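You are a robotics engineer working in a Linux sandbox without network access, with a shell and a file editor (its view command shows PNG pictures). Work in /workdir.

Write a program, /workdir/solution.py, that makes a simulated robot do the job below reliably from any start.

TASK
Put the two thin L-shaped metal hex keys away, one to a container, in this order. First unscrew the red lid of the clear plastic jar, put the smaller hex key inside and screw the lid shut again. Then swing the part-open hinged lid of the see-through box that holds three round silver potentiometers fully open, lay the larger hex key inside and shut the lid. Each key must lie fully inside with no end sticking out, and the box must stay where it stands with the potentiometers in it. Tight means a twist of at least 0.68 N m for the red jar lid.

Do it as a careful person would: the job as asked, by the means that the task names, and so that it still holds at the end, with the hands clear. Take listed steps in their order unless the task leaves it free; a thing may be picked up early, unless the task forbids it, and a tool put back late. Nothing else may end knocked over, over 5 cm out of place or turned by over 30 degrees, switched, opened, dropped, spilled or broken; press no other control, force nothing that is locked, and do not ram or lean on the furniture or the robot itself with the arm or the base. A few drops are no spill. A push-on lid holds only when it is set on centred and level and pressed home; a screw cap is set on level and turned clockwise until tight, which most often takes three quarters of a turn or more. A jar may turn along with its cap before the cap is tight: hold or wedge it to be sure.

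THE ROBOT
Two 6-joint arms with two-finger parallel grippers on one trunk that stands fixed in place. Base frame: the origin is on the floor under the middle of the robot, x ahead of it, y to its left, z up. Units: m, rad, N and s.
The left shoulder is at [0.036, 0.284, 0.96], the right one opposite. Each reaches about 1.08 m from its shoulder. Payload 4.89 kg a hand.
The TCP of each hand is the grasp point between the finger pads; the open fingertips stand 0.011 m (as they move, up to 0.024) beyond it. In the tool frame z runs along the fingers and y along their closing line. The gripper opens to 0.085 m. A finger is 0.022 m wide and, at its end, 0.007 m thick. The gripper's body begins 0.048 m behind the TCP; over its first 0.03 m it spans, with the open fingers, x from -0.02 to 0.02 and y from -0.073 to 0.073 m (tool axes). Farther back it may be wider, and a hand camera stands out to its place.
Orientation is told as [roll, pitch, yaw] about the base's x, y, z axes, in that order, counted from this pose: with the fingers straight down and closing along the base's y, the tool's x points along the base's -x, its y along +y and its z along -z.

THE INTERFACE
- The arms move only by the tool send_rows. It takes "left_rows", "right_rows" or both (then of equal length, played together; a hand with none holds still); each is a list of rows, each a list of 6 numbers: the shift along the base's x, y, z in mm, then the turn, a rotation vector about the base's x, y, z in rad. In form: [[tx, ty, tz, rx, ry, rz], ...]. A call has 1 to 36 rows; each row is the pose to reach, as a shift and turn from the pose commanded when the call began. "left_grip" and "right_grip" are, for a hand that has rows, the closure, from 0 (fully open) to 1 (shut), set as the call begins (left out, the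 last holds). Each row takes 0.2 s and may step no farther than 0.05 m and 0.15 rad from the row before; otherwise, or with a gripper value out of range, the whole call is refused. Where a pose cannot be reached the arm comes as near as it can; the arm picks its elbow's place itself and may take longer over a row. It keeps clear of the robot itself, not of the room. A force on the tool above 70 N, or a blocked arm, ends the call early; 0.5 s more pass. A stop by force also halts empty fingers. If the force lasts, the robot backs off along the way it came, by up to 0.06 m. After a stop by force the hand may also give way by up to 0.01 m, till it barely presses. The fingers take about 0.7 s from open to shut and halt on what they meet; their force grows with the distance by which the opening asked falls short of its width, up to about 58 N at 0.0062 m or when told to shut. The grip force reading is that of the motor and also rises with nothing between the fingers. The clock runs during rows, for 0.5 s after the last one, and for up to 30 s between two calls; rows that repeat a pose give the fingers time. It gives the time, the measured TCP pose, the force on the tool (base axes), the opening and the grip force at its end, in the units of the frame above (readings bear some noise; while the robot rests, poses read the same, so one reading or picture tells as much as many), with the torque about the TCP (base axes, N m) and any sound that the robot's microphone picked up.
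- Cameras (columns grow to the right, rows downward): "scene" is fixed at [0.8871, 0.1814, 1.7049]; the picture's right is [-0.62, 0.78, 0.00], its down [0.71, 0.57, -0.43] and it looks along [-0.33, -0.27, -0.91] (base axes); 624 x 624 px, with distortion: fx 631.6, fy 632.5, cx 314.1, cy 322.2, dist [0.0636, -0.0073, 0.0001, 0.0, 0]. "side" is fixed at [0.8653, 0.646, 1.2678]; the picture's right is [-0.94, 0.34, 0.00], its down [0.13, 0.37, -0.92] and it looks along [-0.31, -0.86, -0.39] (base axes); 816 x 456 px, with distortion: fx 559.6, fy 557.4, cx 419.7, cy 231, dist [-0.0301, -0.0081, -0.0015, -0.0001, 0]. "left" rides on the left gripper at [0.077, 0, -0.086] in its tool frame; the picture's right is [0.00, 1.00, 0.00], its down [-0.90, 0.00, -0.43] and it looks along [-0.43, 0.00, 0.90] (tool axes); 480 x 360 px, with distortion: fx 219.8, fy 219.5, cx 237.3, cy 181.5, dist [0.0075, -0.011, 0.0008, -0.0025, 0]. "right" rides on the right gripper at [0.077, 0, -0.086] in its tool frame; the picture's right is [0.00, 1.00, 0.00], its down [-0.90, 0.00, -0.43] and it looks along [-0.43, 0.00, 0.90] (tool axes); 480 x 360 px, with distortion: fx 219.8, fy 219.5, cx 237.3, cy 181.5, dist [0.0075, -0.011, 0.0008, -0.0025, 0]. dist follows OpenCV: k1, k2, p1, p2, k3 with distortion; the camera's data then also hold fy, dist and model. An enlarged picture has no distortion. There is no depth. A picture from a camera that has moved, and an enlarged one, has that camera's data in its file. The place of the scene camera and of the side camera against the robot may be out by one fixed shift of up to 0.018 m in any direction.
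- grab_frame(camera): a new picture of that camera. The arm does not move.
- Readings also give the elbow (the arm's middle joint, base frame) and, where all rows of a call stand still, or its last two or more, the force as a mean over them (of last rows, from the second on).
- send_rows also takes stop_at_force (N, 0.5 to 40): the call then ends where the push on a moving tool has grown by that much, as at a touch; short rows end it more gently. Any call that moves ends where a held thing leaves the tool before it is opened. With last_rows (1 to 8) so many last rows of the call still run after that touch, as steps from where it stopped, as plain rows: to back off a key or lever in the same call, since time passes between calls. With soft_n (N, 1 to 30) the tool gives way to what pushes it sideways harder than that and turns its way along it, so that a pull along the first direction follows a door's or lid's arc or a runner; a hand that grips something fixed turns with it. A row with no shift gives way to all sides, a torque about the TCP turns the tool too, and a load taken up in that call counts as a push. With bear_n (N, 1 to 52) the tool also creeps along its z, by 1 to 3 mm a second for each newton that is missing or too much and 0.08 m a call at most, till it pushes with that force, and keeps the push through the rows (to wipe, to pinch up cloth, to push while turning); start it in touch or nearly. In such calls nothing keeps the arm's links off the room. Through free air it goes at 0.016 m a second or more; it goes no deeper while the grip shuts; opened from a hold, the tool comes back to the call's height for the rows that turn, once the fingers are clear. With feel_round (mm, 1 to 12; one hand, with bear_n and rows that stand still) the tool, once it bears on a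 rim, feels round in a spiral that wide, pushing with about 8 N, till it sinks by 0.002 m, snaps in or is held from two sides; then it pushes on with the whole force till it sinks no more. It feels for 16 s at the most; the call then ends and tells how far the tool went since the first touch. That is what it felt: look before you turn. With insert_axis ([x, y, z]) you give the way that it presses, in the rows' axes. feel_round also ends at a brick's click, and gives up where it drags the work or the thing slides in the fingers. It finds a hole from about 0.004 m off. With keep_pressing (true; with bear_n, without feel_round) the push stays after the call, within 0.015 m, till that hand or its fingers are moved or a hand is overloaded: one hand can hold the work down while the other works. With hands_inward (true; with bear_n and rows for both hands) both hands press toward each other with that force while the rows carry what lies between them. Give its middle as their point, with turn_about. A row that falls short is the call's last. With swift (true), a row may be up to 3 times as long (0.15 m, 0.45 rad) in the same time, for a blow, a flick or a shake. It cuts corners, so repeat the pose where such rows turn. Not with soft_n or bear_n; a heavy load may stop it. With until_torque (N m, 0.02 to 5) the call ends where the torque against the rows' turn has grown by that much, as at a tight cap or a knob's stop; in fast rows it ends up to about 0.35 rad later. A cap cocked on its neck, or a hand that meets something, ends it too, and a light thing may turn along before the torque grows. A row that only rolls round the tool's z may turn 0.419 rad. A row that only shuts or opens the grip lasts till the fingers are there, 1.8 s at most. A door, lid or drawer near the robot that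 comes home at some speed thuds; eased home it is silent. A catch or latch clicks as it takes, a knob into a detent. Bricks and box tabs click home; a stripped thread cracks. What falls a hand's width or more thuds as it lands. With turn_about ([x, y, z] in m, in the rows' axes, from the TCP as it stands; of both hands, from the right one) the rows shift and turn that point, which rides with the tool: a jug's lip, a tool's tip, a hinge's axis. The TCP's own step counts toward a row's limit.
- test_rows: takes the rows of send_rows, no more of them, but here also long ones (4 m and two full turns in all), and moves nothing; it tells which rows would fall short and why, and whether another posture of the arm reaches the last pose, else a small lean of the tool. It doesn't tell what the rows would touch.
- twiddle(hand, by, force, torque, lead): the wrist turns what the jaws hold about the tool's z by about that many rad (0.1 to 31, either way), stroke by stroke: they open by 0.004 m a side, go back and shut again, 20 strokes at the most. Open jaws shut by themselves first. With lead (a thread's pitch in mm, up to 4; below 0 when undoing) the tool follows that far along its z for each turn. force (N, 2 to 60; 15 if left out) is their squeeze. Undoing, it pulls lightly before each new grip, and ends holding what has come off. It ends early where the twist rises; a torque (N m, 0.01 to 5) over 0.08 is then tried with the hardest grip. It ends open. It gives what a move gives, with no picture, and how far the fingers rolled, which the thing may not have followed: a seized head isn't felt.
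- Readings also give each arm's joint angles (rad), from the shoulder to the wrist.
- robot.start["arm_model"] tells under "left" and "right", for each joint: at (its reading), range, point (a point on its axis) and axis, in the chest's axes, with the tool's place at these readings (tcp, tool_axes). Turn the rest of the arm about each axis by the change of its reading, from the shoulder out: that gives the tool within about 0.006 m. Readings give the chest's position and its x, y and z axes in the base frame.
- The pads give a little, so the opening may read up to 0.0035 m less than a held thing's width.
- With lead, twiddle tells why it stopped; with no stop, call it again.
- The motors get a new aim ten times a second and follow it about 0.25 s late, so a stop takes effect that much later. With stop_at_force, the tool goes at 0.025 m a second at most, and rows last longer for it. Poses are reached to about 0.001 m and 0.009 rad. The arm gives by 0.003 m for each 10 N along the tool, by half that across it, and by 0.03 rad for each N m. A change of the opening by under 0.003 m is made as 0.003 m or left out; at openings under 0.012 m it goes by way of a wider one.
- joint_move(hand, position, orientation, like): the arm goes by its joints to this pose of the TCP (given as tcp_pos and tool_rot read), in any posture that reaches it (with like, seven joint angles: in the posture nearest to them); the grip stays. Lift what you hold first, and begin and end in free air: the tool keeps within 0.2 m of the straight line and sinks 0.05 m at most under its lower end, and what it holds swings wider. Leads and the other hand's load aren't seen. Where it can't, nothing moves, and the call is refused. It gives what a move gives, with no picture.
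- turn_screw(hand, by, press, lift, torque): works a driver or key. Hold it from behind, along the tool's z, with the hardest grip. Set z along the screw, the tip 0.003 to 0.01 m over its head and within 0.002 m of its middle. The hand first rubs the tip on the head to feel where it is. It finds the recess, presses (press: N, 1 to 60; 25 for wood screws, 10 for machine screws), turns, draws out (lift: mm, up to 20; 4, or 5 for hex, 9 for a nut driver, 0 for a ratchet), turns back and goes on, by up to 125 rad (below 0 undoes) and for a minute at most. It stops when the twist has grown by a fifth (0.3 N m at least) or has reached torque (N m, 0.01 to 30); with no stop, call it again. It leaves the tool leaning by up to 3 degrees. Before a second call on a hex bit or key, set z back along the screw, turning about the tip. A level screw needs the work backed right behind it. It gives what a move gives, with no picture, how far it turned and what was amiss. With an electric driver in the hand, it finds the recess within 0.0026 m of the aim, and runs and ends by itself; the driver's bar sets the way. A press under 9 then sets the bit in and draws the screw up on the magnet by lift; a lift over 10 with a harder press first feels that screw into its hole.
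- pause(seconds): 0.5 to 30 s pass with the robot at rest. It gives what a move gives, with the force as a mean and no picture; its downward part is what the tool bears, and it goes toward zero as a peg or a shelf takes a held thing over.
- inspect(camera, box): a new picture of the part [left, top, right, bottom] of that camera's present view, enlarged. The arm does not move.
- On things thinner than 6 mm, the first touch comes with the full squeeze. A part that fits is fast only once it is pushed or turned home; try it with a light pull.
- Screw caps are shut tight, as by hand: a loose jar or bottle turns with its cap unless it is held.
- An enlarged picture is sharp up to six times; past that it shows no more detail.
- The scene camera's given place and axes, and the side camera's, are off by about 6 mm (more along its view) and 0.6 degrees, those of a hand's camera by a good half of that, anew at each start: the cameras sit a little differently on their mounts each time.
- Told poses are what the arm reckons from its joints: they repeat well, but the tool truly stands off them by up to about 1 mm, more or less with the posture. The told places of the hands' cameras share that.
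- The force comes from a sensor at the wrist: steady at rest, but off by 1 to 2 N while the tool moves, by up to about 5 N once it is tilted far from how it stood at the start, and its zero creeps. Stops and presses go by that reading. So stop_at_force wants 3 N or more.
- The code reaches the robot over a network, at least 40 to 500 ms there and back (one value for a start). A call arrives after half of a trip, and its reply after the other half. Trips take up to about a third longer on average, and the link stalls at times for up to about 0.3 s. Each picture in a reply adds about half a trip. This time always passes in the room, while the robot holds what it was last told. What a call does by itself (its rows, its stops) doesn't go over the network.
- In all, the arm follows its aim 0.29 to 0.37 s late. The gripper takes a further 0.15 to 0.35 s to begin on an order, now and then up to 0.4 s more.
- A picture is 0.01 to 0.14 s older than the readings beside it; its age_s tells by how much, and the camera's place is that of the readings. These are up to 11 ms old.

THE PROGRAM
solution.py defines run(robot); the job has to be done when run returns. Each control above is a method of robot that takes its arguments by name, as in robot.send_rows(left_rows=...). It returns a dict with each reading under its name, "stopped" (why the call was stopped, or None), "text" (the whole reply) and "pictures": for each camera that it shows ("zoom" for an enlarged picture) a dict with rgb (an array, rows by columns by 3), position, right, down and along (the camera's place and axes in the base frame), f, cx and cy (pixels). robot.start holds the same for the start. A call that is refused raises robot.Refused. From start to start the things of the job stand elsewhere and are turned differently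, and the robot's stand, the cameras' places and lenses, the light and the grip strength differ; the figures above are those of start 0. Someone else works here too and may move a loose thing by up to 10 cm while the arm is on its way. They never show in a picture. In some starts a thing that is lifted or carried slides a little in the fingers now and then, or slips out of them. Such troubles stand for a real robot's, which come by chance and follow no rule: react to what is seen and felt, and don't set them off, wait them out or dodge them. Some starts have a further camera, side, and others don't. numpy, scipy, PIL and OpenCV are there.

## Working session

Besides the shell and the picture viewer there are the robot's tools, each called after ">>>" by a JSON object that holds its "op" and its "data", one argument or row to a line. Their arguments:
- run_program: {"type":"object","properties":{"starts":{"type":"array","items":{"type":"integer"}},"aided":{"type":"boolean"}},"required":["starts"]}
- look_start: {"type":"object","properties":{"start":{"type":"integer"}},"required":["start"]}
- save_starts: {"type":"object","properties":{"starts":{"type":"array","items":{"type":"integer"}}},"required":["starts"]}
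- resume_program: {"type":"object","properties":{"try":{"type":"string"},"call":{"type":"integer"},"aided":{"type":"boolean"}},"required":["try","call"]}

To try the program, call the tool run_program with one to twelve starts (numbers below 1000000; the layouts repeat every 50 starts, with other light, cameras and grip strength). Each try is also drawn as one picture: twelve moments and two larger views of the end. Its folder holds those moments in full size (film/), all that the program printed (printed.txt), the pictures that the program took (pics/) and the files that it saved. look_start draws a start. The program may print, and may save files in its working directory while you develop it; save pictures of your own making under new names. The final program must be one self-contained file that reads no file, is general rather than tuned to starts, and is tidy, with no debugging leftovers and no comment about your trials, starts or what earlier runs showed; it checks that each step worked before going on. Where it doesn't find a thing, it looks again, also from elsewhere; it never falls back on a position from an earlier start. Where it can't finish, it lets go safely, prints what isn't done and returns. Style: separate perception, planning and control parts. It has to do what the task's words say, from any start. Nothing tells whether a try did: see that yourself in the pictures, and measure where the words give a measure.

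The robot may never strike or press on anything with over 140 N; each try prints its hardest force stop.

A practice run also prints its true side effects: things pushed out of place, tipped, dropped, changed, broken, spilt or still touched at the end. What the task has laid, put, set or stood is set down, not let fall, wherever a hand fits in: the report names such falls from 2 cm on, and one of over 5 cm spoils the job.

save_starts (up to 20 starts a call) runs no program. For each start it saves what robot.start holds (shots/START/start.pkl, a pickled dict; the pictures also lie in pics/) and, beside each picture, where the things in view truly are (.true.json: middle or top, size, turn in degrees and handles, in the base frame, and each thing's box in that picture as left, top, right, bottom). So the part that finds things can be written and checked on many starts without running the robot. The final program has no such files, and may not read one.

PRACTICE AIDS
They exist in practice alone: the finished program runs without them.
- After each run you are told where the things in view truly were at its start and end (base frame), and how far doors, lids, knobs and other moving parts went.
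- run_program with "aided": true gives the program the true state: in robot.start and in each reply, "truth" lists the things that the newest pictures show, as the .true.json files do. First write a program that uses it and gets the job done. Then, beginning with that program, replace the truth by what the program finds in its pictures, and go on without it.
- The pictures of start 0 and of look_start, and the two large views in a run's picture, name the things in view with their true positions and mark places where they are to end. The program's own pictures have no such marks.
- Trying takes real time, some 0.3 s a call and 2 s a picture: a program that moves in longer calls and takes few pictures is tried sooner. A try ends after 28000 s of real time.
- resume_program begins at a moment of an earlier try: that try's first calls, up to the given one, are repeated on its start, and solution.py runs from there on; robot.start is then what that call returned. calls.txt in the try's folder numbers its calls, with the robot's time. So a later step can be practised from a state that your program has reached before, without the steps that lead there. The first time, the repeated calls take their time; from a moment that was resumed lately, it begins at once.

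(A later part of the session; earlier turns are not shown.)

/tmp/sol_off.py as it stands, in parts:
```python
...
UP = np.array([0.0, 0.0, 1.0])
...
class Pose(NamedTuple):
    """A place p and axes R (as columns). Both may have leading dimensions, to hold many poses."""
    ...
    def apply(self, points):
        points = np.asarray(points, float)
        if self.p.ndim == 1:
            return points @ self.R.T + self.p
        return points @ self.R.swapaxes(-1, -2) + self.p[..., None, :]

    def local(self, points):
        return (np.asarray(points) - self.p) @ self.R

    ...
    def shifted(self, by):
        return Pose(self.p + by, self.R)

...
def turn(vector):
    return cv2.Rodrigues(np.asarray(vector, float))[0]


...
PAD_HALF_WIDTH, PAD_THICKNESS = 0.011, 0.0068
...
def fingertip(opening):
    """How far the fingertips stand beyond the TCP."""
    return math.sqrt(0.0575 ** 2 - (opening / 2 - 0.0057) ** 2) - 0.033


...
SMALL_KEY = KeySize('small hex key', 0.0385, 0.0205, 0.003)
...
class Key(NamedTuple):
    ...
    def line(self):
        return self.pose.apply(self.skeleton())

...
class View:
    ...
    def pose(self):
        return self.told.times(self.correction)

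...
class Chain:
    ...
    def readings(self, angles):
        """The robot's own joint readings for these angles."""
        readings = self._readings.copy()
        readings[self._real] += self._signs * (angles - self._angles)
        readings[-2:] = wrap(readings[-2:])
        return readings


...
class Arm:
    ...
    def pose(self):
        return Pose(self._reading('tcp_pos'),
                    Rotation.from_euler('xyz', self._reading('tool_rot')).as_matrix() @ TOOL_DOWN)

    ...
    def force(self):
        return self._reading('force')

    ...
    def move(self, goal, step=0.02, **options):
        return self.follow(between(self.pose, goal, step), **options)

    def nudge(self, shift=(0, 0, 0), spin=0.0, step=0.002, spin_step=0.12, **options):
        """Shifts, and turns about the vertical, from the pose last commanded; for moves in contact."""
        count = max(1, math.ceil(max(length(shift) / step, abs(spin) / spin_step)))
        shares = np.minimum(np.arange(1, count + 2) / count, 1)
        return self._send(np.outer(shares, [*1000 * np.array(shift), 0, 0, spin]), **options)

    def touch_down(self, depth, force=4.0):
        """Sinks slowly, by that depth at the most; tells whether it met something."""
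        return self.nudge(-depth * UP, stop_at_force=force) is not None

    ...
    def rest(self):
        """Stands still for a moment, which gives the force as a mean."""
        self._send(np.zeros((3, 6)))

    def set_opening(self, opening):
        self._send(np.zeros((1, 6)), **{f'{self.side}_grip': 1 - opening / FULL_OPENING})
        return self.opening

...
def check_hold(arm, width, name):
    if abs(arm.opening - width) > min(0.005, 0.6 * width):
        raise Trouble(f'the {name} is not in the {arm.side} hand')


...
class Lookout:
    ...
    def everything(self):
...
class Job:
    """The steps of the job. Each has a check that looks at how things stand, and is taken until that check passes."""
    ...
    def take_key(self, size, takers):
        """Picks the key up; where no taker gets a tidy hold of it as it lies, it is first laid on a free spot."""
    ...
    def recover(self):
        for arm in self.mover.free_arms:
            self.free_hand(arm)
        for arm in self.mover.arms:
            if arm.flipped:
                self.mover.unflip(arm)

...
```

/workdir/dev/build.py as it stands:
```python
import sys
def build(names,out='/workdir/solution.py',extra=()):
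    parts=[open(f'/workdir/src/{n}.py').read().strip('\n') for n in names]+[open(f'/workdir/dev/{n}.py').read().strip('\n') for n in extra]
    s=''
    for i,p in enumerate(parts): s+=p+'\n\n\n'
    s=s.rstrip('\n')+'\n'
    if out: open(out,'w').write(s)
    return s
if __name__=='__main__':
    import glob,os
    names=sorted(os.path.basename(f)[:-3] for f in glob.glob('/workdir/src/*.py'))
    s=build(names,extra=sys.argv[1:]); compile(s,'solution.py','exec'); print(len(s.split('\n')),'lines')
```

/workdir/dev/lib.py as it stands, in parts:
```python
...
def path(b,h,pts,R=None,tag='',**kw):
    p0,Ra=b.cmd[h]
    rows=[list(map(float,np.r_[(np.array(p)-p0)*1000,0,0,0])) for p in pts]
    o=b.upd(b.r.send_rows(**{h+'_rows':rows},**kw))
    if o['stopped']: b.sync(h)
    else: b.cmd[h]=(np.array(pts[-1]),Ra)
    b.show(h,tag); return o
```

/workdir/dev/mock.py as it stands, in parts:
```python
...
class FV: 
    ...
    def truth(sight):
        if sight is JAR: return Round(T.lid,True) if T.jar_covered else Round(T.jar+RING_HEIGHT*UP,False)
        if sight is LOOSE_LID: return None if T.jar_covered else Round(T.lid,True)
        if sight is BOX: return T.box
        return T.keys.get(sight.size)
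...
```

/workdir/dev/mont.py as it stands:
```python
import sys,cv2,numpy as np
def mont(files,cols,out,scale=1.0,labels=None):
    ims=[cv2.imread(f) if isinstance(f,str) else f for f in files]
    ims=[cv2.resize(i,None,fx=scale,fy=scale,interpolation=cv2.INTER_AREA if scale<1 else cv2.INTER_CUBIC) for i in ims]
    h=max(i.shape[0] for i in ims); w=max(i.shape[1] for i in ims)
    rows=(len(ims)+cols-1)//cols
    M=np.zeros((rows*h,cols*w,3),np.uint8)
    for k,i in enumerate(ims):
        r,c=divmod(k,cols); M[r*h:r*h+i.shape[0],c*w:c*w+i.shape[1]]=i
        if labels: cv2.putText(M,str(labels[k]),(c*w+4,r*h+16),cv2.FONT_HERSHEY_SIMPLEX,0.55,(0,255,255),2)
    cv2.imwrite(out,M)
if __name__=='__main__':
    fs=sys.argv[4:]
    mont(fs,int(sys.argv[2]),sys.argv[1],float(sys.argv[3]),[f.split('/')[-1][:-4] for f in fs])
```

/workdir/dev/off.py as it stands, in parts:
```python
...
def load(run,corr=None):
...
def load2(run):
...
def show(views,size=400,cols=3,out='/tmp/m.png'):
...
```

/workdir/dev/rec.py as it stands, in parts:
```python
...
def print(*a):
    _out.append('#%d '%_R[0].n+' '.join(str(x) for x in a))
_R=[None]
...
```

```bash
cd /workdir; for s in 1 2 3 4 5 6 7 8 9 10; do echo "== $s"; grep -v "^  \|Traceback\|^$\|During\|The above" runs/018_start$s/out.txt | cut -c1-170 | grep -v "holder sees\|from above\|hover look\|flap \|bound in\|pressed" | head -14; done
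```

```text
== 1
#86 Done: open the jar.
#101 Trouble with "put the small key into the jar": the right hand did not get to [ 0.871 -0.209  0.982]: stopped in row 11 (right hand): the held thing left the tool; th
#144 Trouble with "put the small key into the jar": the jar is not where it was.
#164 Trouble with "put the small key into the jar": the right hand did not get to [ 0.874 -0.212  0.982]: stopped in row 14 (right hand): the held thing left the tool; th
#196 Trouble with "put the small key into the jar": the small hex key is not to be seen.
#198 in jar [(0.32, 's'), (0.21, 'l')]
#198 Done: put the small key into the jar.
#249 Done: screw the jar shut.
#257 Done: open the box.
#279 Done: lay the large key into the box.
#288 Done: shut the box.
== 2
#86 Done: open the jar.
#101 Trouble with "put the small key into the jar": the jar is not where it was.
<run_path>.Trouble: the jar is not where it was
<run_path>.Trouble: the right hand did not get to [ 0.719 -0.257  0.909]: stopped in row 6 (right hand): the held thing left the tool; the commanded pose is now the measu
== 3
#87 Done: open the jar.
#104 Trouble with "put the small key into the jar": the right hand did not get to [ 0.707 -0.073  0.912]: stopped in row 14 (right hand): the held thing left the tool; th
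#138 Trouble with "put the small key into the jar": the small hex key is not to be seen.
#141 in jar [(0.21, 's'), (0.21, 'l')]
#141 Done: put the small key into the jar.
#193 Done: screw the jar shut.
#202 Done: open the box.
#222 Done: lay the large key into the box.
#231 Done: shut the box.
== 4
#89 Done: open the jar.
#106 Trouble with "put the small key into the jar": the right hand did not get to [ 0.763 -0.206  0.981]: stopped in row 17 (right hand): the held thing left the tool; th
#144 Trouble with "put the small key into the jar": the jar is not where it was.
#166 Trouble with "put the small key into the jar": the jar is not where it was.
#187 Trouble with "put the small key into the jar": the right hand did not get to [ 0.779 -0.218  0.981]: stopped in row 4 (right hand): the held thing left the tool; the
#203 Trouble with "put the small key into the jar": the right hand did not get to [ 0.764 -0.227  0.981]: stopped in row 6 (right hand): the held thing left the tool; the
#206 Not done: put the small key into the jar, screw the jar shut, open the box, lay the large key into the box, shut the box
== 5
#88 Trouble with "open the jar": joint_move was refused: it found no way there; nothing moved.
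#94 Done: open the jar.
#112 Trouble with "put the small key into the jar": the jar is not where it was.
#132 Trouble with "put the small key into the jar": the jar is not where it was.
#152 Trouble with "put the small key into the jar": the jar is not where it was.
#172 Trouble with "put the small key into the jar": the jar is not where it was.
#192 Trouble with "put the small key into the jar": the jar is not where it was.
#200 Not done: put the small key into the jar, screw the jar shut, open the box, lay the large key into the box, shut the box
== 6
#88 Done: open the jar.
#109 Trouble with "put the small key into the jar": the jar is not where it was.
#134 Trouble with "put the small key into the jar": the jar is not where it was.
#156 Trouble with "put the small key into the jar": the jar is not where it was.
#178 Trouble with "put the small key into the jar": the jar is not where it was.
#199 Trouble with "put the small key into the jar": the right hand did not get to [ 0.763 -0.165  0.982]: stopped in row 14 (right hand): the held thing left the tool; th
#203 Not done: put the small key into the jar, screw the jar shut, open the box, lay the large key into the box, shut the box
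== 7
#86 Done: open the jar.
#100 Trouble with "put the small key into the jar": the small hex key is not in the right hand.
#118 Trouble with "put the small key into the jar": the jar is not where it was.
#141 Trouble with "put the small key into the jar": the jar is not where it was.
#161 Trouble with "put the small key into the jar": the right hand did not get to [ 0.813 -0.216  0.982]: stopped in row 8 (right hand): the held thing left the tool; the
#184 Trouble with "put the small key into the jar": the jar is not where it was.
#192 Not done: put the small key into the jar, screw the jar shut, open the box, lay the large key into the box, shut the box
== 8
#91 Done: open the jar.
#106 Trouble with "put the small key into the jar": the jar is not where it was.
#132 Trouble with "put the small key into the jar": the jar is not where it was.
#158 Trouble with "put the small key into the jar": the jar is not where it was.
#184 Trouble with "put the small key into the jar": the jar is not where it was.
#205 Trouble with "put the small key into the jar": the jar is not where it was.
#214 Not done: put the small key into the jar, screw the jar shut, open the box, lay the large key into the box, shut the box
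== 9
#89 Done: open the jar.
#104 Trouble with "put the small key into the jar": the jar is not where it was.
#124 Trouble with "put the small key into the jar": the jar is not where it was.
#144 Trouble with "put the small key into the jar": the jar is not where it was.
#164 Trouble with "put the small key into the jar": the jar is not where it was.
<run_path>.Trouble: the jar is not where it was
<run_path>.Trouble: the right hand did not get to [ 0.747 -0.248  0.911]: stopped in row 10 (right hand): the held thing left the tool; the commanded pose is now the meas
== 10
#77 Trouble with "open the jar": the right hand did not get to [ 0.846 -0.312  0.903]: stopped in row 15 (right hand): the held thing left the tool; the commanded pose is
#91 Done: open the jar.
#122 Trouble with "put the small key into the jar": the jar is not where it was.
#142 Trouble with "put the small key into the jar": the jar is not where it was.
#162 Trouble with "put the small key into the jar": the jar is not where it was.
<run_path>.Trouble: the jar is not where it was
<run_path>.Trouble: the right hand did not get to [ 0.792 -0.087  0.91 ]: stopped in row 15 (right hand): the held thing left the tool; the commanded pose is now the meas
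```

```bash
cd /workdir && cat dev/tr.py; for s in 5 8 9; do grep "from above" runs/018_start$s/out.txt | head -5; done; python dev/tr.py 8 94 112
```

```text
# usage: tr.py run first last  -> compact trace of calls
import sys,pickle,glob,os,numpy as np
run=sys.argv[1]
if '_' not in run: run=os.path.basename(sorted(glob.glob(f'/workdir/runs/*_start{run}'))[-1])
log,ex=pickle.load(open(f'/workdir/runs/{run}/log.pkl','rb'))
a,b=(int(sys.argv[2]),int(sys.argv[3])) if len(sys.argv)>3 else (0,10**6)
short={'plastic jar':'J','red jar lid':'L','small hex key':'s','large hex key':'K','clear parts box':'B','clear box lid':'F'}
def tv(t): return (t['now'],) if 'now' in t else (*[round(1000*x) for x in t['centre']],t.get('yaw'),t.get('tilt'))
prev={}; side='left'
for e in log:
    ch=''
    for n,k in short.items():
        if n in e['truth']:
            v=tv(e['truth'][n])
            if k in prev and prev[k]!=v: ch+=f' {k}{v}'.replace(', ',',')
            prev[k]=v
    if not a<=e['call']<=b: continue
    kw=dict(e['kw']); st=e['state']
    for s in('left','right'):
        if s+'_rows' in kw or kw.get('hand')==s: side=s
    n=kw.pop(side+'_rows',(0,))[0]; [kw.pop(k,None) for k in('box','like','position','orientation','hand')]
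    tag='/'.join(x for x in e['tag'].split('/') if x not in('follow','_travel','_find','nudge','move','close_up','attempt'))[-46:]
    o=f"{e['call']} {tag} "
    if e['name'] in('inspect','grab_frame'): o+='PIC '+kw['camera']
    elif e['name']!='start':
        o+=f"{side[0]}{n} {[round(1000*x,1) for x in st[side+'_tcp_pos']]} y{np.degrees(st[side+'_tool_rot'][2]):.0f} w{1000*st[side+'_width']:.1f}".replace(', ',',')
        F=st[side+'_force']; T=st[side+'_ft_torque']
        if np.linalg.norm(F)>2.5: o+=f' F{[round(x) for x in F]}'.replace(', ',',')
        if abs(T[2])>0.1: o+=f' T{T[2]:.2f}'
        if st.get('stopped'): o+=' STOP '+st['stopped'][:40]
        o+=''.join(' ['+l[:60]+']' for l in e.get('text','').split('\n') if any(w in l for w in ('sound','heard','click','thud','crack')))
    if len(sys.argv)>3 or ch or 'STOP' in o or '[s' in o: print(o+ch)
#112 jar from above None
#132 jar from above None
#152 jar from above None
#172 jar from above None
#192 jar from above None
#106 jar from above None
#132 jar from above None
#158 jar from above None
#184 jar from above None
#205 jar from above None
#104 jar from above None
#124 jar from above None
#144 jar from above None
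#164 jar from above None
94 achieve/stow_small_key/take_key/key/_face/go r11 [831.7,-341.5,974.0] y6 w85.3
95 achieve/stow_small_key/take_key/key/glance PIC right
96 achieve/stow_small_key/take_key/set_opening r1 [831.7,-341.5,973.9] y6 w19.7
97 achieve/stow_small_key/take_key/go r24 [772.8,-341.4,935.0] y116 w19.7
98 achieve/stow_small_key/take_key/glance PIC right
99 achieve/stow_small_key/take_key r3 [771.9,-342.1,911.2] y116 w19.7
100 achieve/stow_small_key/take_key/pinch r4 [772.1,-343.6,892.5] y116 w19.7
101 hieve/stow_small_key/take_key/pinch/touch_down r8 [772.3,-343.5,883.9] y116 w19.7 STOP stopped in row 7 (right hand): the force
102 achieve/stow_small_key/take_key/pinch r2 [772.3,-343.5,883.9] y116 w19.7
103 ieve/stow_small_key/take_key/pinch/set_opening r1 [772.3,-343.5,884.0] y116 w3.5 s(767,-348,862,-31.0,0)
104 achieve/stow_small_key/take_key/pinch r6 [771.8,-343.4,909.5] y116 w3.5 s(767,-347,887,-31.0,0)
105 achieve/stow_small_key/go r16 [829.0,-217.3,983.4] y120 w3.5 s(825,-222,961,-27.0,0)
106 achieve/stow_small_key/glance PIC right s(824,-222,961,-27.0,0)
107 achieve/recover/free_hand/lay_key_aside/go r16 [802.4,-367.8,910.4] y116 w3.5 s(797,-372,888,-31.0,0)
108 hieve/recover/free_hand/lay_key_aside/set_down r4 [802.0,-367.7,892.8] y116 w3.5 s(797,-372,870,-31.0,0)
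109 er/free_hand/lay_key_aside/set_down/touch_down r8 [802.1,-367.8,884.1] y116 w3.5 STOP stopped in row 8 (right hand): the force s(797,-372,862,-31.0,0)
110 r/free_hand/lay_key_aside/set_down/set_opening r1 [802.1,-367.8,884.1] y116 w20.0
111 hieve/recover/free_hand/lay_key_aside/set_down r5 [802.1,-367.9,923.9] y116 w20.0
112 achieve/small_key_is_stowed/jar/_face/go r24 [870.2,-275.6,1057.7] y6 w20.0
```

```bash
cd /workdir && cat > /tmp/a.py <<'E'
exec(open('dev/off.py').read())
ims=[]
for s,c in ((5,112),(6,109),(8,106),(9,104),(7,118),(10,122)):
    V,L=load2(s); ims.append(V[c])
show(ims,400,3)
E
python /tmp/a.py
```

```text
(no output)
```

View /tmp/m.png

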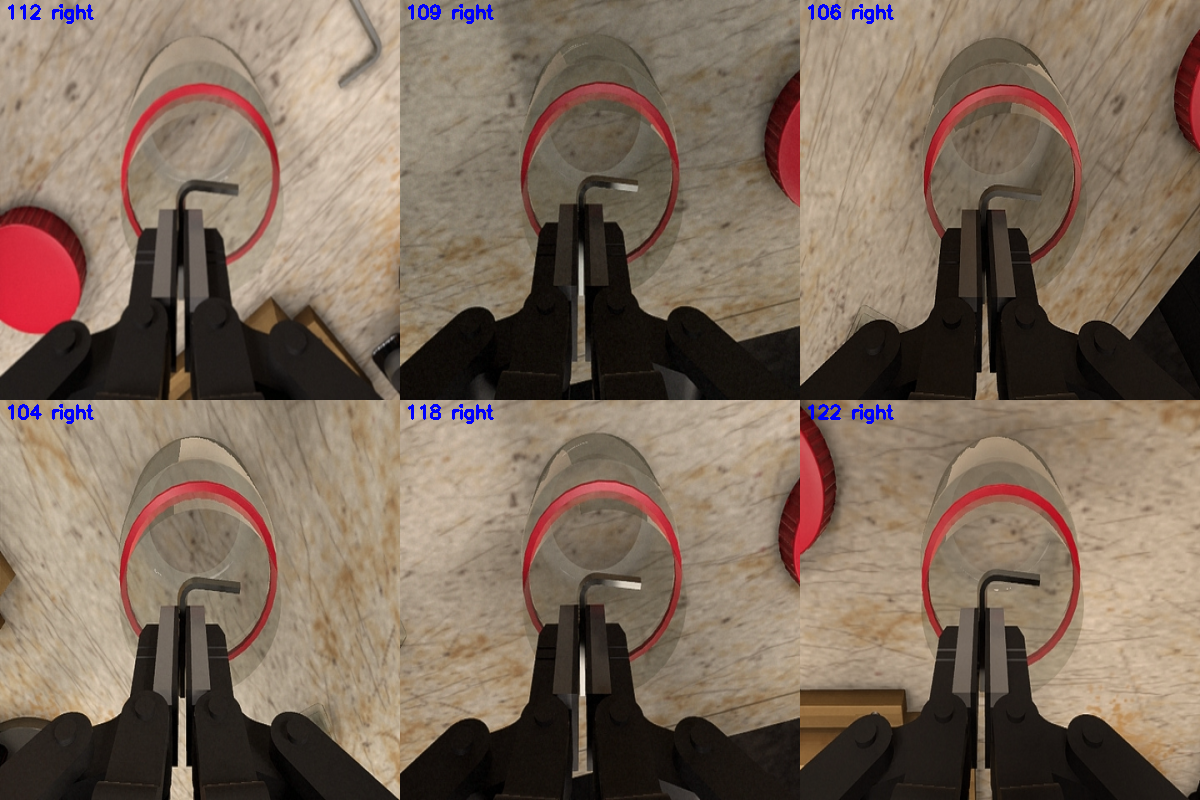

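```bash
cd /workdir && cat > dev/slips.py <<'E'
import sys,pickle,glob,os,numpy as np
from scipy.spatial.transform import Rotation
np.set_printoptions(precision=1,suppress=True)
for run in sys.argv[1:]:
    if '_' not in run: run=os.path.basename(sorted(glob.glob(f'/workdir/runs/*_start{run}'))[-1])
    log,ex=pickle.load(open(f'/workdir/runs/{run}/log.pkl','rb'))
    for i,e in enumerate(log):
        st=e['state']
        if e['name']=='send_rows' and st.get('stopped') and 'left the tool' in st['stopped']:
            side='left' if 'left_rows' in e['kw'] else 'right'
            print(run,e['call'],e['tag'].split('/')[1:3],st['stopped'][:18],'of',e['kw'][side+'_rows'][0],'tcp',1000*np.array(st[side+'_tcp_pos']),'w',st[side+'_width'],'dt',round(st['t']-log[i-1]['state']['t'],1))
            for n in('small hex key','large hex key','red jar lid'):
                seq=[tuple(round(1000*x) for x in f['truth'][n]['centre'])+(f['truth'][n].get('tilt'),) if n in f['truth'] else None for f in log[i-1:i+4]]
                if len(set(s for s in seq if s))>1: print('    ',n,seq)
E
python dev/slips.py 1 2 3 4 5 6 7 8 9 10; python dev/tr.py 7 95 101
```

```text
018_start1 101 ['stow_small_key', 'go'] stopped in row 11  of 14 tcp [ 861.1 -211.7 1001.7] w 0.0 dt 2.9
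     small hex key [(767, -249, 887, 1), (806, -267, 863, 2), (806, -267, 862, 0), (806, -267, 862, 0), (806, -267, 862, 0)]
018_start1 164 ['stow_small_key', 'go'] stopped in row 14  of 15 tcp [ 873.6 -211.6  986.3] w 0.0 dt 3.4
     small hex key [(747, -234, 887, 0), (863, -201, 882, 89), (863, -201, 882, 89), (863, -201, 882, 89), (863, -201, 882, 89)]
018_start2 102 ['recover', 'free_hand'] stopped in row 6 ( of 17 tcp [ 775.5 -217.  1003.9] w 0.0 dt 1.9
     small hex key [(815, -170, 959, 1), (799, -270, 862, 180)]
     red jar lid [(810, -323, 869, 0), (811, -324, 869, 0)]
018_start3 104 ['stow_small_key', 'take_key'] stopped in row 14  of 24 tcp [ 711.5  -70.7 1137.7] w 0.0 dt 3.4
     small hex key [(740, -78, 1133, 19), (463, -464, 32, 87), (-92, -789, 8, 90), (-92, -789, 8, 90), (-92, -789, 8, 90)]
018_start4 106 ['stow_small_key', 'go'] stopped in row 17  of 23 tcp [ 780.2 -122.3 1004.4] w 0.0 dt 4.1
     small hex key [(775, 92, 887, 0), (846, -51, 862, 0), (846, -51, 862, 0), (846, -51, 862, 0), (846, -51, 862, 0)]
018_start4 187 ['stow_small_key', 'go'] stopped in row 4 ( of 15 tcp [ 836.9 -104.6  953.7] w 0.0 dt 1.6
     small hex key [(831, -111, 887, 0), (847, -94, 862, 180), (847, -94, 862, 180), (847, -94, 862, 180), (847, -94, 862, 180)]
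018_start4 203 ['stow_small_key', 'go'] stopped in row 6 ( of 16 tcp [840.1 -98.7 996.5] w 0.0 dt 1.9
     small hex key [(849, -93, 887, 180), (858, -94, 862, 180), (858, -94, 862, 180), (858, -94, 862, 180), (858, -94, 862, 180)]
018_start6 199 ['stow_small_key', 'go'] stopped in row 14  of 14 tcp [ 763.1 -165.7  982.1] w 0.0 dt 3.2
     small hex key [(848, -102, 887, 0), (778, -182, 875, 49), (783, -186, 866, 0), (783, -186, 866, 0), (783, -186, 866, 0)]
018_start7 100 ['stow_small_key', 'take_key'] stopped in row 6 ( of 6 tcp [ 697.2 -284.7  908.7] w 0.0 dt 1.8
     small hex key [(699, -290, 862, 0), (697, -293, 862, 0), (697, -293, 862, 0), (697, -293, 862, 0), (697, -293, 862, 0)]
018_start7 161 ['stow_small_key', 'go'] stopped in row 8 ( of 15 tcp [ 739.2 -271.6 1002.7] w 0.0 dt 2.4
     small hex key [(712, -292, 887, 0), (713, -292, 862, 0), (713, -292, 862, 0), (713, -292, 862, 0), (713, -292, 862, 0)]
018_start7 186 ['recover', 'free_hand'] stopped in row 4 ( of 4 tcp [ 704.6 -291.5  891.7] w 0.0 dt 1.9
     small hex key [(711, -291, 888, 0), (712, -292, 862, 0), (712, -292, 862, 0), (712, -292, 862, 0), (712, -292, 862, 0)]
018_start9 165 ['recover', 'free_hand'] stopped in row 10  of 14 tcp [ 748.5 -248.2  966.5] w 0.0 dt 2.6
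     small hex key [(819, -175, 961, 0), (597, -497, 626, 119)]
018_start10 77 ['open_jar', 'lay_lid_aside'] stopped in row 15  of 16 tcp [ 846.7 -312.   906.2] w 0.044 dt 3.6
     red jar lid [(870, -171, 978, 0), (848, -313, 869, 0), (848, -313, 869, 0), (848, -313, 869, 0), (849, -313, 869, 0)]
018_start10 163 ['recover', 'free_hand'] stopped in row 15  of 15 tcp [792.3 -87.  908.8] w 0.0 dt 4.2
     small hex key [(863, -171, 960, 1), (781, -84, 862, 180)]
95 achieve/stow_small_key/take_key r3 [696.8,-284.4,909.2] y168 w20.0
96 achieve/stow_small_key/take_key/pinch r4 [697.0,-284.4,891.3] y168 w20.0
97 hieve/stow_small_key/take_key/pinch/touch_down r8 [697.1,-284.3,883.8] y168 w20.0 STOP stopped in row 7 (right hand): the force
98 achieve/stow_small_key/take_key/pinch r2 [697.1,-284.3,883.8] y168 w20.0
99 ieve/stow_small_key/take_key/pinch/set_opening r1 [697.0,-284.3,884.0] y168 w3.6 s(699,-290,862,21.0,0)
100 achieve/stow_small_key/take_key/pinch r6 [697.2,-284.7,908.7] y168 w0.0 STOP stopped in row 6 (right hand): the held  s(697,-293,862,25.0,0)
101 achieve/recover/free_hand r5 [697.5,-284.6,948.9] y168 w0.0
```

```bash
cd /workdir && cat > dev/inhand.py <<'E'
import sys,pickle,glob,os,numpy as np
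from scipy.spatial.transform import Rotation
TD=np.diag([-1.,1,-1])
for run in sys.argv[1:]:
    if '_' not in run: run=os.path.basename(sorted(glob.glob(f'/workdir/runs/*_start{run}'))[-1])
    log,ex=pickle.load(open(f'/workdir/runs/{run}/log.pkl','rb'))
    print('==',run); line=None
    for i,e in enumerate(log):
        st=e['state']
        if e['tag'].endswith('pinch/set_opening') or e['tag'].endswith('pinch/touch_down/nudge') and 0:
            side='left' if 'left_rows' in e['kw'] else 'right'
            R=Rotation.from_euler('xyz',st[side+'_tool_rot']).as_matrix()@TD
            n=min(('small hex key','large hex key'),key=lambda n:np.linalg.norm(np.array(e['truth'][n]['centre'])-st[side+'_tcp_pos']) if n in e['truth'] else 9)
            t0=st['t']; p=log[i-1]['state']
            o=f"{e['call']} {n[0]}{side[0]} lean{np.degrees(np.arccos(-R[2,2])):.0f} z{1000*st[side+'_tcp_pos'][2]:.1f} Fz{log[i-2]['state'][side+'_force'][2]:.0f},{p[side+'_force'][2]:.0f},{st[side+'_force'][2]:.0f} g{st.get(side+'_grasp_force',0):.0f}:"
            for f in log[i:i+12]:
                s=f['state']; w=s[side+'_width']
                if w<0.001: o+=f" LOST@{s['t']-t0:.1f}"; break
                if w>0.008: break
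                if n in f['truth'] and f['name']=='send_rows':
                    R=Rotation.from_euler('xyz',s[side+'_tool_rot']).as_matrix()@TD
                    l=(np.array(f['truth'][n]['centre'])-s[side+'_tcp_pos'])@R
                    o+=f" {s['t']-t0:.0f}s:{1000*l[2]:.1f}/w{1000*w:.1f}"
            print(o)
E
python dev/inhand.py 0 1 2 3 4 5 6 7 8 9 10; python - <<'E'
import pickle
log,ex=pickle.load(open('/workdir/runs/018_start8/log.pkl','rb'))
print(log[104]['truth']['small hex key']); print(log[104]['state'].keys())
E
```

```text
== 017_start0
101 sr lean0 z884.0 Fz1,0,1 g53: 0s:22.0/w3.5 2s:22.4/w3.5 6s:22.6/w3.5 9s:22.4/w3.5 11s:22.1/w3.5
183 ll lean0 z884.9 Fz1,1,0 g54: 0s:22.9/w4.3 2s:22.0/w4.3 9s:22.5/w4.3 12s:22.8/w4.3 15s:21.9/w4.3
== 018_start1
99 sr lean0 z884.3 Fz1,0,0 g42: 0s:22.3/w3.6 2s:22.1/w3.6 LOST@4.9
123 sr lean0 z884.3 Fz1,1,1 g41: 0s:22.2/w3.6 2s:22.6/w3.6 4s:22.1/w3.6 6s:22.3/w3.6 8s:22.3/w3.6
141 sr lean0 z884.0 Fz1,1,1 g41: 0s:22.0/w3.6 2s:22.6/w3.6 6s:22.7/w3.6 10s:22.5/w3.6 11s:22.5/w3.6 13s:22.3/w3.6
162 sr lean0 z884.1 Fz1,0,-0 g41: 0s:22.1/w3.6 2s:22.5/w3.6 LOST@5.3
269 lr lean0 z884.2 Fz2,0,1 g43: 0s:22.2/w4.4 2s:22.6/w4.4 7s:21.8/w4.4 10s:22.4/w4.4
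== 018_start2
98 sr lean0 z885.2 Fz1,0,0 g48: 0s:23.2/w3.5 2s:23.2/w3.5 6s:23.5/w3.5 LOST@7.6
== 018_start3
100 sr lean16 z885.9 Fz2,1,1 g46: 0s:24.6/w3.5 2s:24.8/w3.5 8s:24.7/w3.5 14s:24.9/w3.5 LOST@17.2
213 ll lean0 z884.3 Fz1,1,1 g47: 0s:22.3/w4.6 2s:21.7/w4.6 7s:22.1/w4.6 10s:21.5/w4.6
== 018_start4
104 sr lean0 z883.8 Fz1,0,-0 g45: 0s:21.8/w3.6 2s:22.4/w3.6 LOST@6.3
141 sr lean0 z883.8 Fz0,-0,0 g44: 0s:21.8/w3.6 2s:22.2/w3.6 6s:22.2/w3.6 13s:21.7/w3.6 15s:22.6/w3.6 17s:22.1/w3.6 19s:21.7/w3.6
163 sr lean0 z884.0 Fz1,0,0 g44: 0s:22.0/w3.6 2s:22.2/w3.6 8s:22.0/w3.6 12s:22.0/w3.6 14s:22.1/w3.6 16s:22.0/w3.6
185 sr lean0 z884.0 Fz0,-0,0 g44: 0s:22.0/w3.6 2s:22.0/w3.6 LOST@3.7
201 sr lean0 z883.7 Fz1,0,1 g44: 0s:21.7/w3.6 2s:22.4/w3.6 LOST@4.1
== 018_start5
109 sr lean0 z884.4 Fz0,0,0 g51: 0s:22.4/w3.5 2s:22.6/w3.5 7s:22.6/w3.5 11s:22.2/w3.5 13s:22.9/w3.5 15s:22.6/w3.5
129 sr lean0 z884.4 Fz1,0,0 g51: 0s:22.4/w3.5 2s:23.0/w3.5 7s:22.0/w3.5 11s:21.8/w3.5 13s:21.7/w3.5 15s:22.2/w3.5
149 sr lean0 z884.3 Fz1,0,-0 g51: 0s:22.3/w3.5 2s:22.6/w3.5 7s:22.1/w3.5 11s:23.1/w3.5 13s:22.6/w3.5 15s:22.4/w3.5
169 sr lean0 z884.5 Fz1,1,-0 g52: 0s:22.5/w3.5 2s:22.5/w3.5 7s:22.9/w3.5 11s:22.2/w3.5 13s:22.0/w3.5 15s:22.4/w3.5
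189 sr lean0 z884.3 Fz0,0,0 g52: 0s:22.3/w3.5 2s:22.5/w3.5 7s:22.3/w3.5 11s:22.8/w3.5 13s:22.8/w3.5 15s:22.3/w3.5
== 018_start6
106 sr lean0 z884.6 Fz1,0,1 g45: 0s:22.6/w3.5 2s:22.8/w3.5 7s:22.7/w3.5 13s:23.0/w3.5 18s:22.2/w3.5 24s:22.4/w3.5 25s:22.7/w3.5 26s:23.1/w3.5 28s:22.5/w3.5
131 sr lean0 z884.7 Fz1,0,-0 g45: 0s:22.7/w3.5 2s:22.5/w3.5 7s:23.0/w3.5 11s:23.0/w3.5 12s:22.6/w3.5 14s:22.6/w3.5
153 sr lean1 z884.8 Fz2,0,0 g46: 0s:22.8/w3.5 2s:22.2/w3.5 6s:22.6/w3.5 9s:22.1/w3.5 11s:22.7/w3.5 13s:22.8/w3.5
175 sr lean0 z884.6 Fz1,0,0 g45: 0s:22.6/w3.5 2s:22.6/w3.5 6s:23.1/w3.5 9s:22.2/w3.5 11s:22.8/w3.5 13s:22.8/w3.5
197 sr lean0 z884.5 Fz1,1,1 g46: 0s:22.5/w3.5 2s:22.9/w3.5 LOST@5.1
== 018_start7
99 sr lean0 z884.0 Fz1,0,1 g42: 0s:22.0/w3.6 LOST@1.8
115 sr lean0 z883.6 Fz2,1,1 g42: 0s:21.6/w3.6 2s:22.0/w3.6 6s:22.2/w3.6 13s:21.6/w3.6 18s:21.9/w3.6 22s:21.6/w3.6 23s:21.9/w3.6 25s:21.6/w3.6
138 sr lean0 z884.0 Fz1,1,0 g42: 0s:22.0/w3.6 2s:22.3/w3.6 6s:21.8/w3.6 10s:21.8/w3.6 12s:21.8/w3.6 14s:21.7/w3.6
159 sr lean0 z883.9 Fz2,0,1 g42: 0s:21.9/w3.6 2s:22.1/w3.6 LOST@4.5
181 sr lean0 z883.8 Fz1,1,1 g43: 0s:21.8/w3.6 2s:22.2/w3.6 6s:21.7/w3.6 10s:21.5/w3.6 LOST@12.4
== 018_start8
103 sr lean0 z884.0 Fz1,1,1 g40: 0s:22.0/w3.5 2s:22.5/w3.5 6s:22.4/w3.5 10s:22.4/w3.5 12s:22.8/w3.5 14s:22.1/w3.5
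129 sr lean0 z884.2 Fz0,0,0 g40: 0s:22.2/w3.5 2s:22.4/w3.5 6s:22.4/w3.5 10s:22.7/w3.5 12s:22.3/w3.5 14s:22.1/w3.5
155 sr lean0 z884.3 Fz1,0,1 g41: 0s:22.3/w3.5 2s:22.3/w3.5 6s:22.5/w3.5 10s:22.1/w3.5 12s:22.6/w3.5 14s:22.2/w3.5
181 sr lean0 z884.2 Fz0,0,1 g41: 0s:22.2/w3.5 2s:22.0/w3.5 6s:22.3/w3.5 10s:22.4/w3.5 12s:21.9/w3.5 14s:22.1/w3.5
202 sr lean0 z884.4 Fz1,1,1 g41: 0s:22.4/w3.5 2s:21.7/w3.5 6s:22.4/w3.5 10s:22.5/w3.5 12s:22.1/w3.5 14s:22.6/w3.5
== 018_start9
101 sr lean0 z884.4 Fz0,-0,-0 g40: 0s:22.4/w3.7 2s:22.8/w3.7 6s:22.5/w3.7 9s:22.1/w3.7 11s:22.3/w3.7 13s:22.2/w3.7
121 sr lean0 z884.4 Fz0,-0,-1 g40: 0s:22.4/w3.7 2s:22.5/w3.7 6s:22.5/w3.7 9s:23.0/w3.7 11s:23.1/w3.7 13s:22.4/w3.7
141 sr lean0 z884.6 Fz0,-0,-0 g40: 0s:22.6/w3.7 2s:23.2/w3.7 6s:23.2/w3.7 9s:22.3/w3.7 11s:22.9/w3.7 13s:22.7/w3.7
161 sr lean0 z884.6 Fz-0,-1,-0 g41: 0s:22.6/w3.7 2s:23.0/w3.7 6s:23.2/w3.7 LOST@8.1
== 018_start10
103 sr lean24 z887.1 Fz1,0,1 g49: 0s:23.9/w3.5 2s:24.3/w3.5 7s:24.2/w3.5 8s:24.5/w3.5 10s:24.3/w3.5
119 sr lean0 z885.0 Fz1,0,0 g49: 0s:23.0/w3.5 2s:22.9/w3.5 6s:23.4/w3.5 10s:22.6/w3.5 12s:23.5/w3.5 13s:23.0/w3.5
139 sr lean0 z885.1 Fz1,1,1 g49: 0s:23.1/w3.5 2s:22.7/w3.5 6s:22.9/w3.5 10s:23.5/w3.5 12s:22.9/w3.5 14s:23.2/w3.5
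159 sr lean0 z884.8 Fz1,0,0 g49: 0s:22.8/w3.5 2s:23.1/w3.5 6s:22.9/w3.5 LOST@10.1
{'name': 'small hex key', 'centre': [0.767, -0.347, 0.887], 'size': [0.035, 0.04, 0.004], 'yaw': -31.0, 'tilt': 0, 'foot_top_z': [0.885, 0.889]}
dict_keys(['stopped', 't', 'left_tcp_pos', 'left_tool_rot', 'left_force', 'left_ft_torque', 'left_width', 'left_grasp_force', 'left_joint angles', 'left_elbow', 'right_tcp_pos', 'right_tool_rot', 'right_force', 'right_ft_torque', 'right_width', 'right_grasp_force', 'right_joint angles', 'right_elbow', 'chest position', 'chest axes', 'left_mean force', 'right_mean force', "left joints allow a turn about the tool's z of", "right joints allow a turn about the tool's z of", 'taken', '2.97 times; it has an f, cx and cy of its own', '3.05 times; it has an f, cx and cy of its own', '3.12 times; it has an f, cx and cy of its own', '3.21 times; it has an f, cx and cy of its own', '2.53 times; it has an f, cx and cy of its own', '1.49 times; it has an f, cx and cy of its own', '2.49 times; it has an f, cx and cy of its own', '2.51 times; it has an f, cx and cy of its own', '2.55 times; it has an f, cx and cy of its own', '1.89 times; it has an f, cx and cy of its own', 'stopped in row 6 (right hand)', '2.37 times; it has an f, cx and cy of its own', 'stopped in row 7 (right hand)'])
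```

```bash
cd /workdir && cat > dev/inlid.py <<'E'
import sys,pickle,glob,os,numpy as np
from scipy.spatial.transform import Rotation
TD=np.diag([-1.,1,-1])
for run in sys.argv[1:]:
    if '_' not in run: run=os.path.basename(sorted(glob.glob(f'/workdir/runs/*_start{run}'))[-1])
    log,ex=pickle.load(open(f'/workdir/runs/{run}/log.pkl','rb'))
    for n,lo,hi in(('red jar lid',0.06,0.078),('large hex key',0.002,0.008),('small hex key',0.002,0.008)):
        o='';last=None
        for e in log:
            s=e['state']; hit=False
            for side in('left','right'):
                if n in e['truth'] and lo<s[side+'_width']<hi and np.linalg.norm(np.array(e['truth'][n]['centre'])-s[side+'_tcp_pos'])<0.05 and abs(s[side+'_tool_rot'][1])+abs(s[side+'_tool_rot'][0])<0.9:
                    R=Rotation.from_euler('xyz',s[side+'_tool_rot']).as_matrix()@TD
                    l=np.r_[1000*(np.array(e['truth'][n]['centre'])-s[side+'_tcp_pos'])@R,e['truth'][n].get('tilt',0)]; hit=True
                    if last is not None and (abs(l-last)>[1.7,1.7,1.7,2.5]).any(): o+=f" #{e['call']} {e['tag'].split('/')[2]} {np.round(l-last).astype(int)}"
                    last=l
            if not hit and e['name']=='send_rows': last=None
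        if o: print(run,n,o)
E
python dev/inlid.py 0 1 2 3 4 5 6 7 8 9 10; python dev/tr.py 10 72 80;  python dev/tr.py 5 84 92
```

```text
017_start0 large hex key  #185 go [-2 -2  1  0]
018_start1 large hex key  #271 go [-1  0 -1 12]
018_start3 small hex key  #102 take_key [ 1 -1  0 16]
72 achieve/open_jar/unscrew r7 [870.1,-170.6,952.0] y-74 w84.8
73 hieve/open_jar/unscrew/grip_across/set_opening r1 [870.1,-170.7,952.1] y-74 w74.0 L(870,-171,943,-163.0,0)
74 achieve/open_jar/unscrew r15 [870.0,-170.8,952.2] y22 w74.0 L(870,-171,944,-67.0,0)
75 achieve/open_jar/unscrew r8 [870.1,-170.7,965.5] y22 w74.0 L(870,-171,957,-67.0,0)
76 achieve/open_jar/take_lid r5 [869.6,-170.6,986.0] y22 w74.0 L(870,-171,978,-67.0,0)
77 achieve/open_jar/lay_lid_aside/go r16 [846.7,-312.0,906.2] y22 w44.0 STOP stopped in row 15 (right hand): the held L(848,-313,869,-50.0,0)
78 achieve/recover/free_hand/lay_lid_aside/go r5 [845.7,-312.0,903.1] y22 w0.0
79 hieve/recover/free_hand/lay_lid_aside/set_down r4 [845.6,-311.8,901.9] y22 w0.0 F[-10,0,30] J(869,-171,904,-90.0,0)
80 er/free_hand/lay_lid_aside/set_down/touch_down r8 [846.9,-311.7,902.2] y22 w0.0 F[-1,1,4] STOP stopped in row 3 (right hand): the force J(870,-171,903,-90.0,0) L(849,-313,869,-50.0,0)
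84 achieve/open_jar/unflip/park r20 [450.3,-449.9,1200.0] y-0 w85.1
85 achieve/open_jar/unflip/set_opening l1 [816.1,-119.9,900.2] y155 w85.1 F[1,-4,-2] T0.44
86 achieve/open_jar/unflip l7 [754.9,-90.3,918.3] y155 w85.1 F[2,-4,-3] T0.44
87 achieve/open_jar/unflip l8 [658.8,-45.3,1110.2] y155 w85.1 F[1,-4,-3] T0.46
89 achieve/recover/unflip l5 [562.4,-0.9,1110.0] y155 w85.1 F[1,-3,-3] T0.43
90 achieve/recover/unflip/change_posture l0 [450.4,450.2,1199.9] y0 w85.1
91 achieve/jar_is_open/jar/_face/go r21 [849.5,-108.7,1078.2] y21 w85.1
92 achieve/jar_is_open/jar/glance PIC right
```

```bash
cd /workdir && cat dev/build.py dev/rec.py
```

```text
import sys
def build(names,out='/workdir/solution.py',extra=()):
    parts=[open(f'/workdir/src/{n}.py').read().strip('\n') for n in names]+[open(f'/workdir/dev/{n}.py').read().strip('\n') for n in extra]
    s=''
    for i,p in enumerate(parts): s+=p+'\n\n\n'
    s=s.rstrip('\n')+'\n'
    if out: open(out,'w').write(s)
    return s
if __name__=='__main__':
    import glob,os
    names=sorted(os.path.basename(f)[:-3] for f in glob.glob('/workdir/src/*.py'))
    s=build(names,extra=sys.argv[1:]); compile(s,'solution.py','exec'); print(len(s.split('\n')),'lines')

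# ---- development wrapper (never part of the final file) ----
import pickle as _pk, traceback as _tb, builtins as _bi
_out=[]
def print(*a):
    _out.append('#%d '%_R[0].n+' '.join(str(x) for x in a))
_R=[None]
class _Rec:
    def __init__(s, robot):
        s._r=robot; s.Refused=robot.Refused; s.start={k:v for k,v in robot.start.items() if k!='truth'}; s.truth={}; s.log=[]; s.state={}; s.n=0; s.tag=None; _R[0]=s
        s._see('start',{},robot.start)
    def _see(s,name,kw,o):
        for x in o.get('truth') or []:
            n=x['name']
            if n in ('volume potentiometer','potentiometer shaft'): continue
            s.truth[n]=x
        s.state.update({k:v for k,v in o.items() if k not in('pictures','truth','text')})
        import sys
        f=sys._getframe(); st=[]
        while f:
            if f.f_code.co_name not in('call','_see','_send','<listcomp>','<genexpr>','<module>','run','__init__','_run') and f.f_globals is globals(): st.append(f.f_code.co_name)
            f=f.f_back
        keep=name in('inspect','grab_frame','start')
        s.log.append(dict(call=s.n,name=name,kw={k:(v if 'rows' not in k else (len(v),v[-1])) for k,v in kw.items()},state={k:v for k,v in s.state.items() if k!='arm_model'},truth=dict(s.truth),tag='/'.join(st[::-1]),text=o.get('text','')[:1500],
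             pictures={c:{k:(v if k!='rgb' else cv2.imencode('.jpg',v,[1,97,cv2.IMWRITE_JPEG_SAMPLING_FACTOR,cv2.IMWRITE_JPEG_SAMPLING_FACTOR_444])[1]) for k,v in p.items()} for c,p in (o.get('pictures') or {}).items() if keep}))
    def __getattr__(s,name):
        f=getattr(s._r,name)
        def call(**kw):
            s.n+=1
            o=f(**kw); s._see(name,kw,o); return {k:v for k,v in o.items() if k!='truth'}
        return call
_run=run; _cal=calibrate; _extra={}
def calibrate(*a):
    r=_cal(*a); _extra['corr']={k:tuple(v) for k,v in r[0].items()}; _extra['height']=r[1]; return r
_Ground=Ground.__init__
def _gi(s,*a):
    _Ground(s,*a); _extra['ground']={k:(tuple(v) if k=='_front_edge' else np.copy(v)) for k,v in s.__dict__.items() if k!='sheet'}
Ground.__init__=_gi
def run(robot):
    r=_Rec(robot)
    try: _run(r)
    except Exception:
        _out.append(_tb.format_exc()); _bi.print('CRASH',_out[-1][-400:])
    finally:
        _pk.dump((r.log,_extra),open('log.pkl','wb')); open('out.txt','w').write('\n'.join(_out)+'\n')
```

```bash
cd /workdir && cat > dev/exp1.py <<'E'
# ---- experiment: does the way of pinching matter? ----
SQUEEZE=[0.0]
def pinch(grasp):
    arm, size = grasp.arm, grasp.held.size
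    arm.move(grasp.pose.shifted(0.007 * UP), 0.008)
    arm.touch_down(0.014)
    arm.nudge(0.0005 * UP)
    arm.set_opening(SQUEEZE[0])
    arm.rest()
    arm.nudge(0.012 * UP, step=0.006)
    check_hold(arm, size.thick, size.name)
    arm.load = grasp.held.line()

def walk(arm):
    base=arm.pose; floor=base.p[2]-0.012-fingertip(0.0035)
    for sign in (1,-1,1,-1):
        R=base.R@turn([0,sign*radians(30),0])
        corners=np.array([[s*PAD_HALF_WIDTH,0,fingertip(0.0035)] for s in(1,-1)])@R.T
        mid=base.apply([0,0,fingertip(0.0035)])
        p=mid-corners.mean(0); p[2]=floor-corners[:,2].min()
        arm.move(Pose(p+0.008*UP,R),0.01)
        arm.nudge(-0.012*UP,step=0.002,stop_at_force=22.0)
        print('walk',sign,'short by',round(1000*(arm.pose.p[2]-p[2]),1),arm.force.round(0),arm.opening,_R[0].truth['small hex key'])
        arm.nudge(0.01*UP,step=0.005)
    arm.move(base,0.01)

def _run(robot):
    job=Job(robot); job.look.everything(); L=job.layout
    for mode in ('soft','hard','deep','soft','deep','soft','hard','soft'):
        SQUEEZE[0]=0.0 if mode=='hard' else 0.0024
        try:
            g=job.take_key(SMALL_KEY,[job.rig.arms['right']]); arm=g.arm
            if mode=='deep': walk(arm)
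            t0=job.rig.readings['t']; seq=[]
            for i in range(16):
                st=arm.nudge((0,0.03*(-1)**(i+1),0),step=0.006)
                k=robot.truth['small hex key']; l=(1000*arm.pose.local(k['centre'])).round(0).astype(int).tolist()+[k['tilt']]
                if not seq or max(abs(np.array(l)-seq[-1][1]))>1: seq.append((i,l))
                if st or arm.opening<0.001: break
            print(mode,'force',round(job.rig.readings['right_grasp_force']),'LOST' if arm.opening<0.001 else 'kept',round(job.rig.readings['t']-t0),seq)
            job.recover()
        except Trouble as t:
            print(mode,'trouble',str(t)[:90])
            try: job.recover()
            except Trouble as t: print('again',str(t)[:90]); job.recover()
E
python dev/build.py rec exp1
```

```text
2000 lines
```

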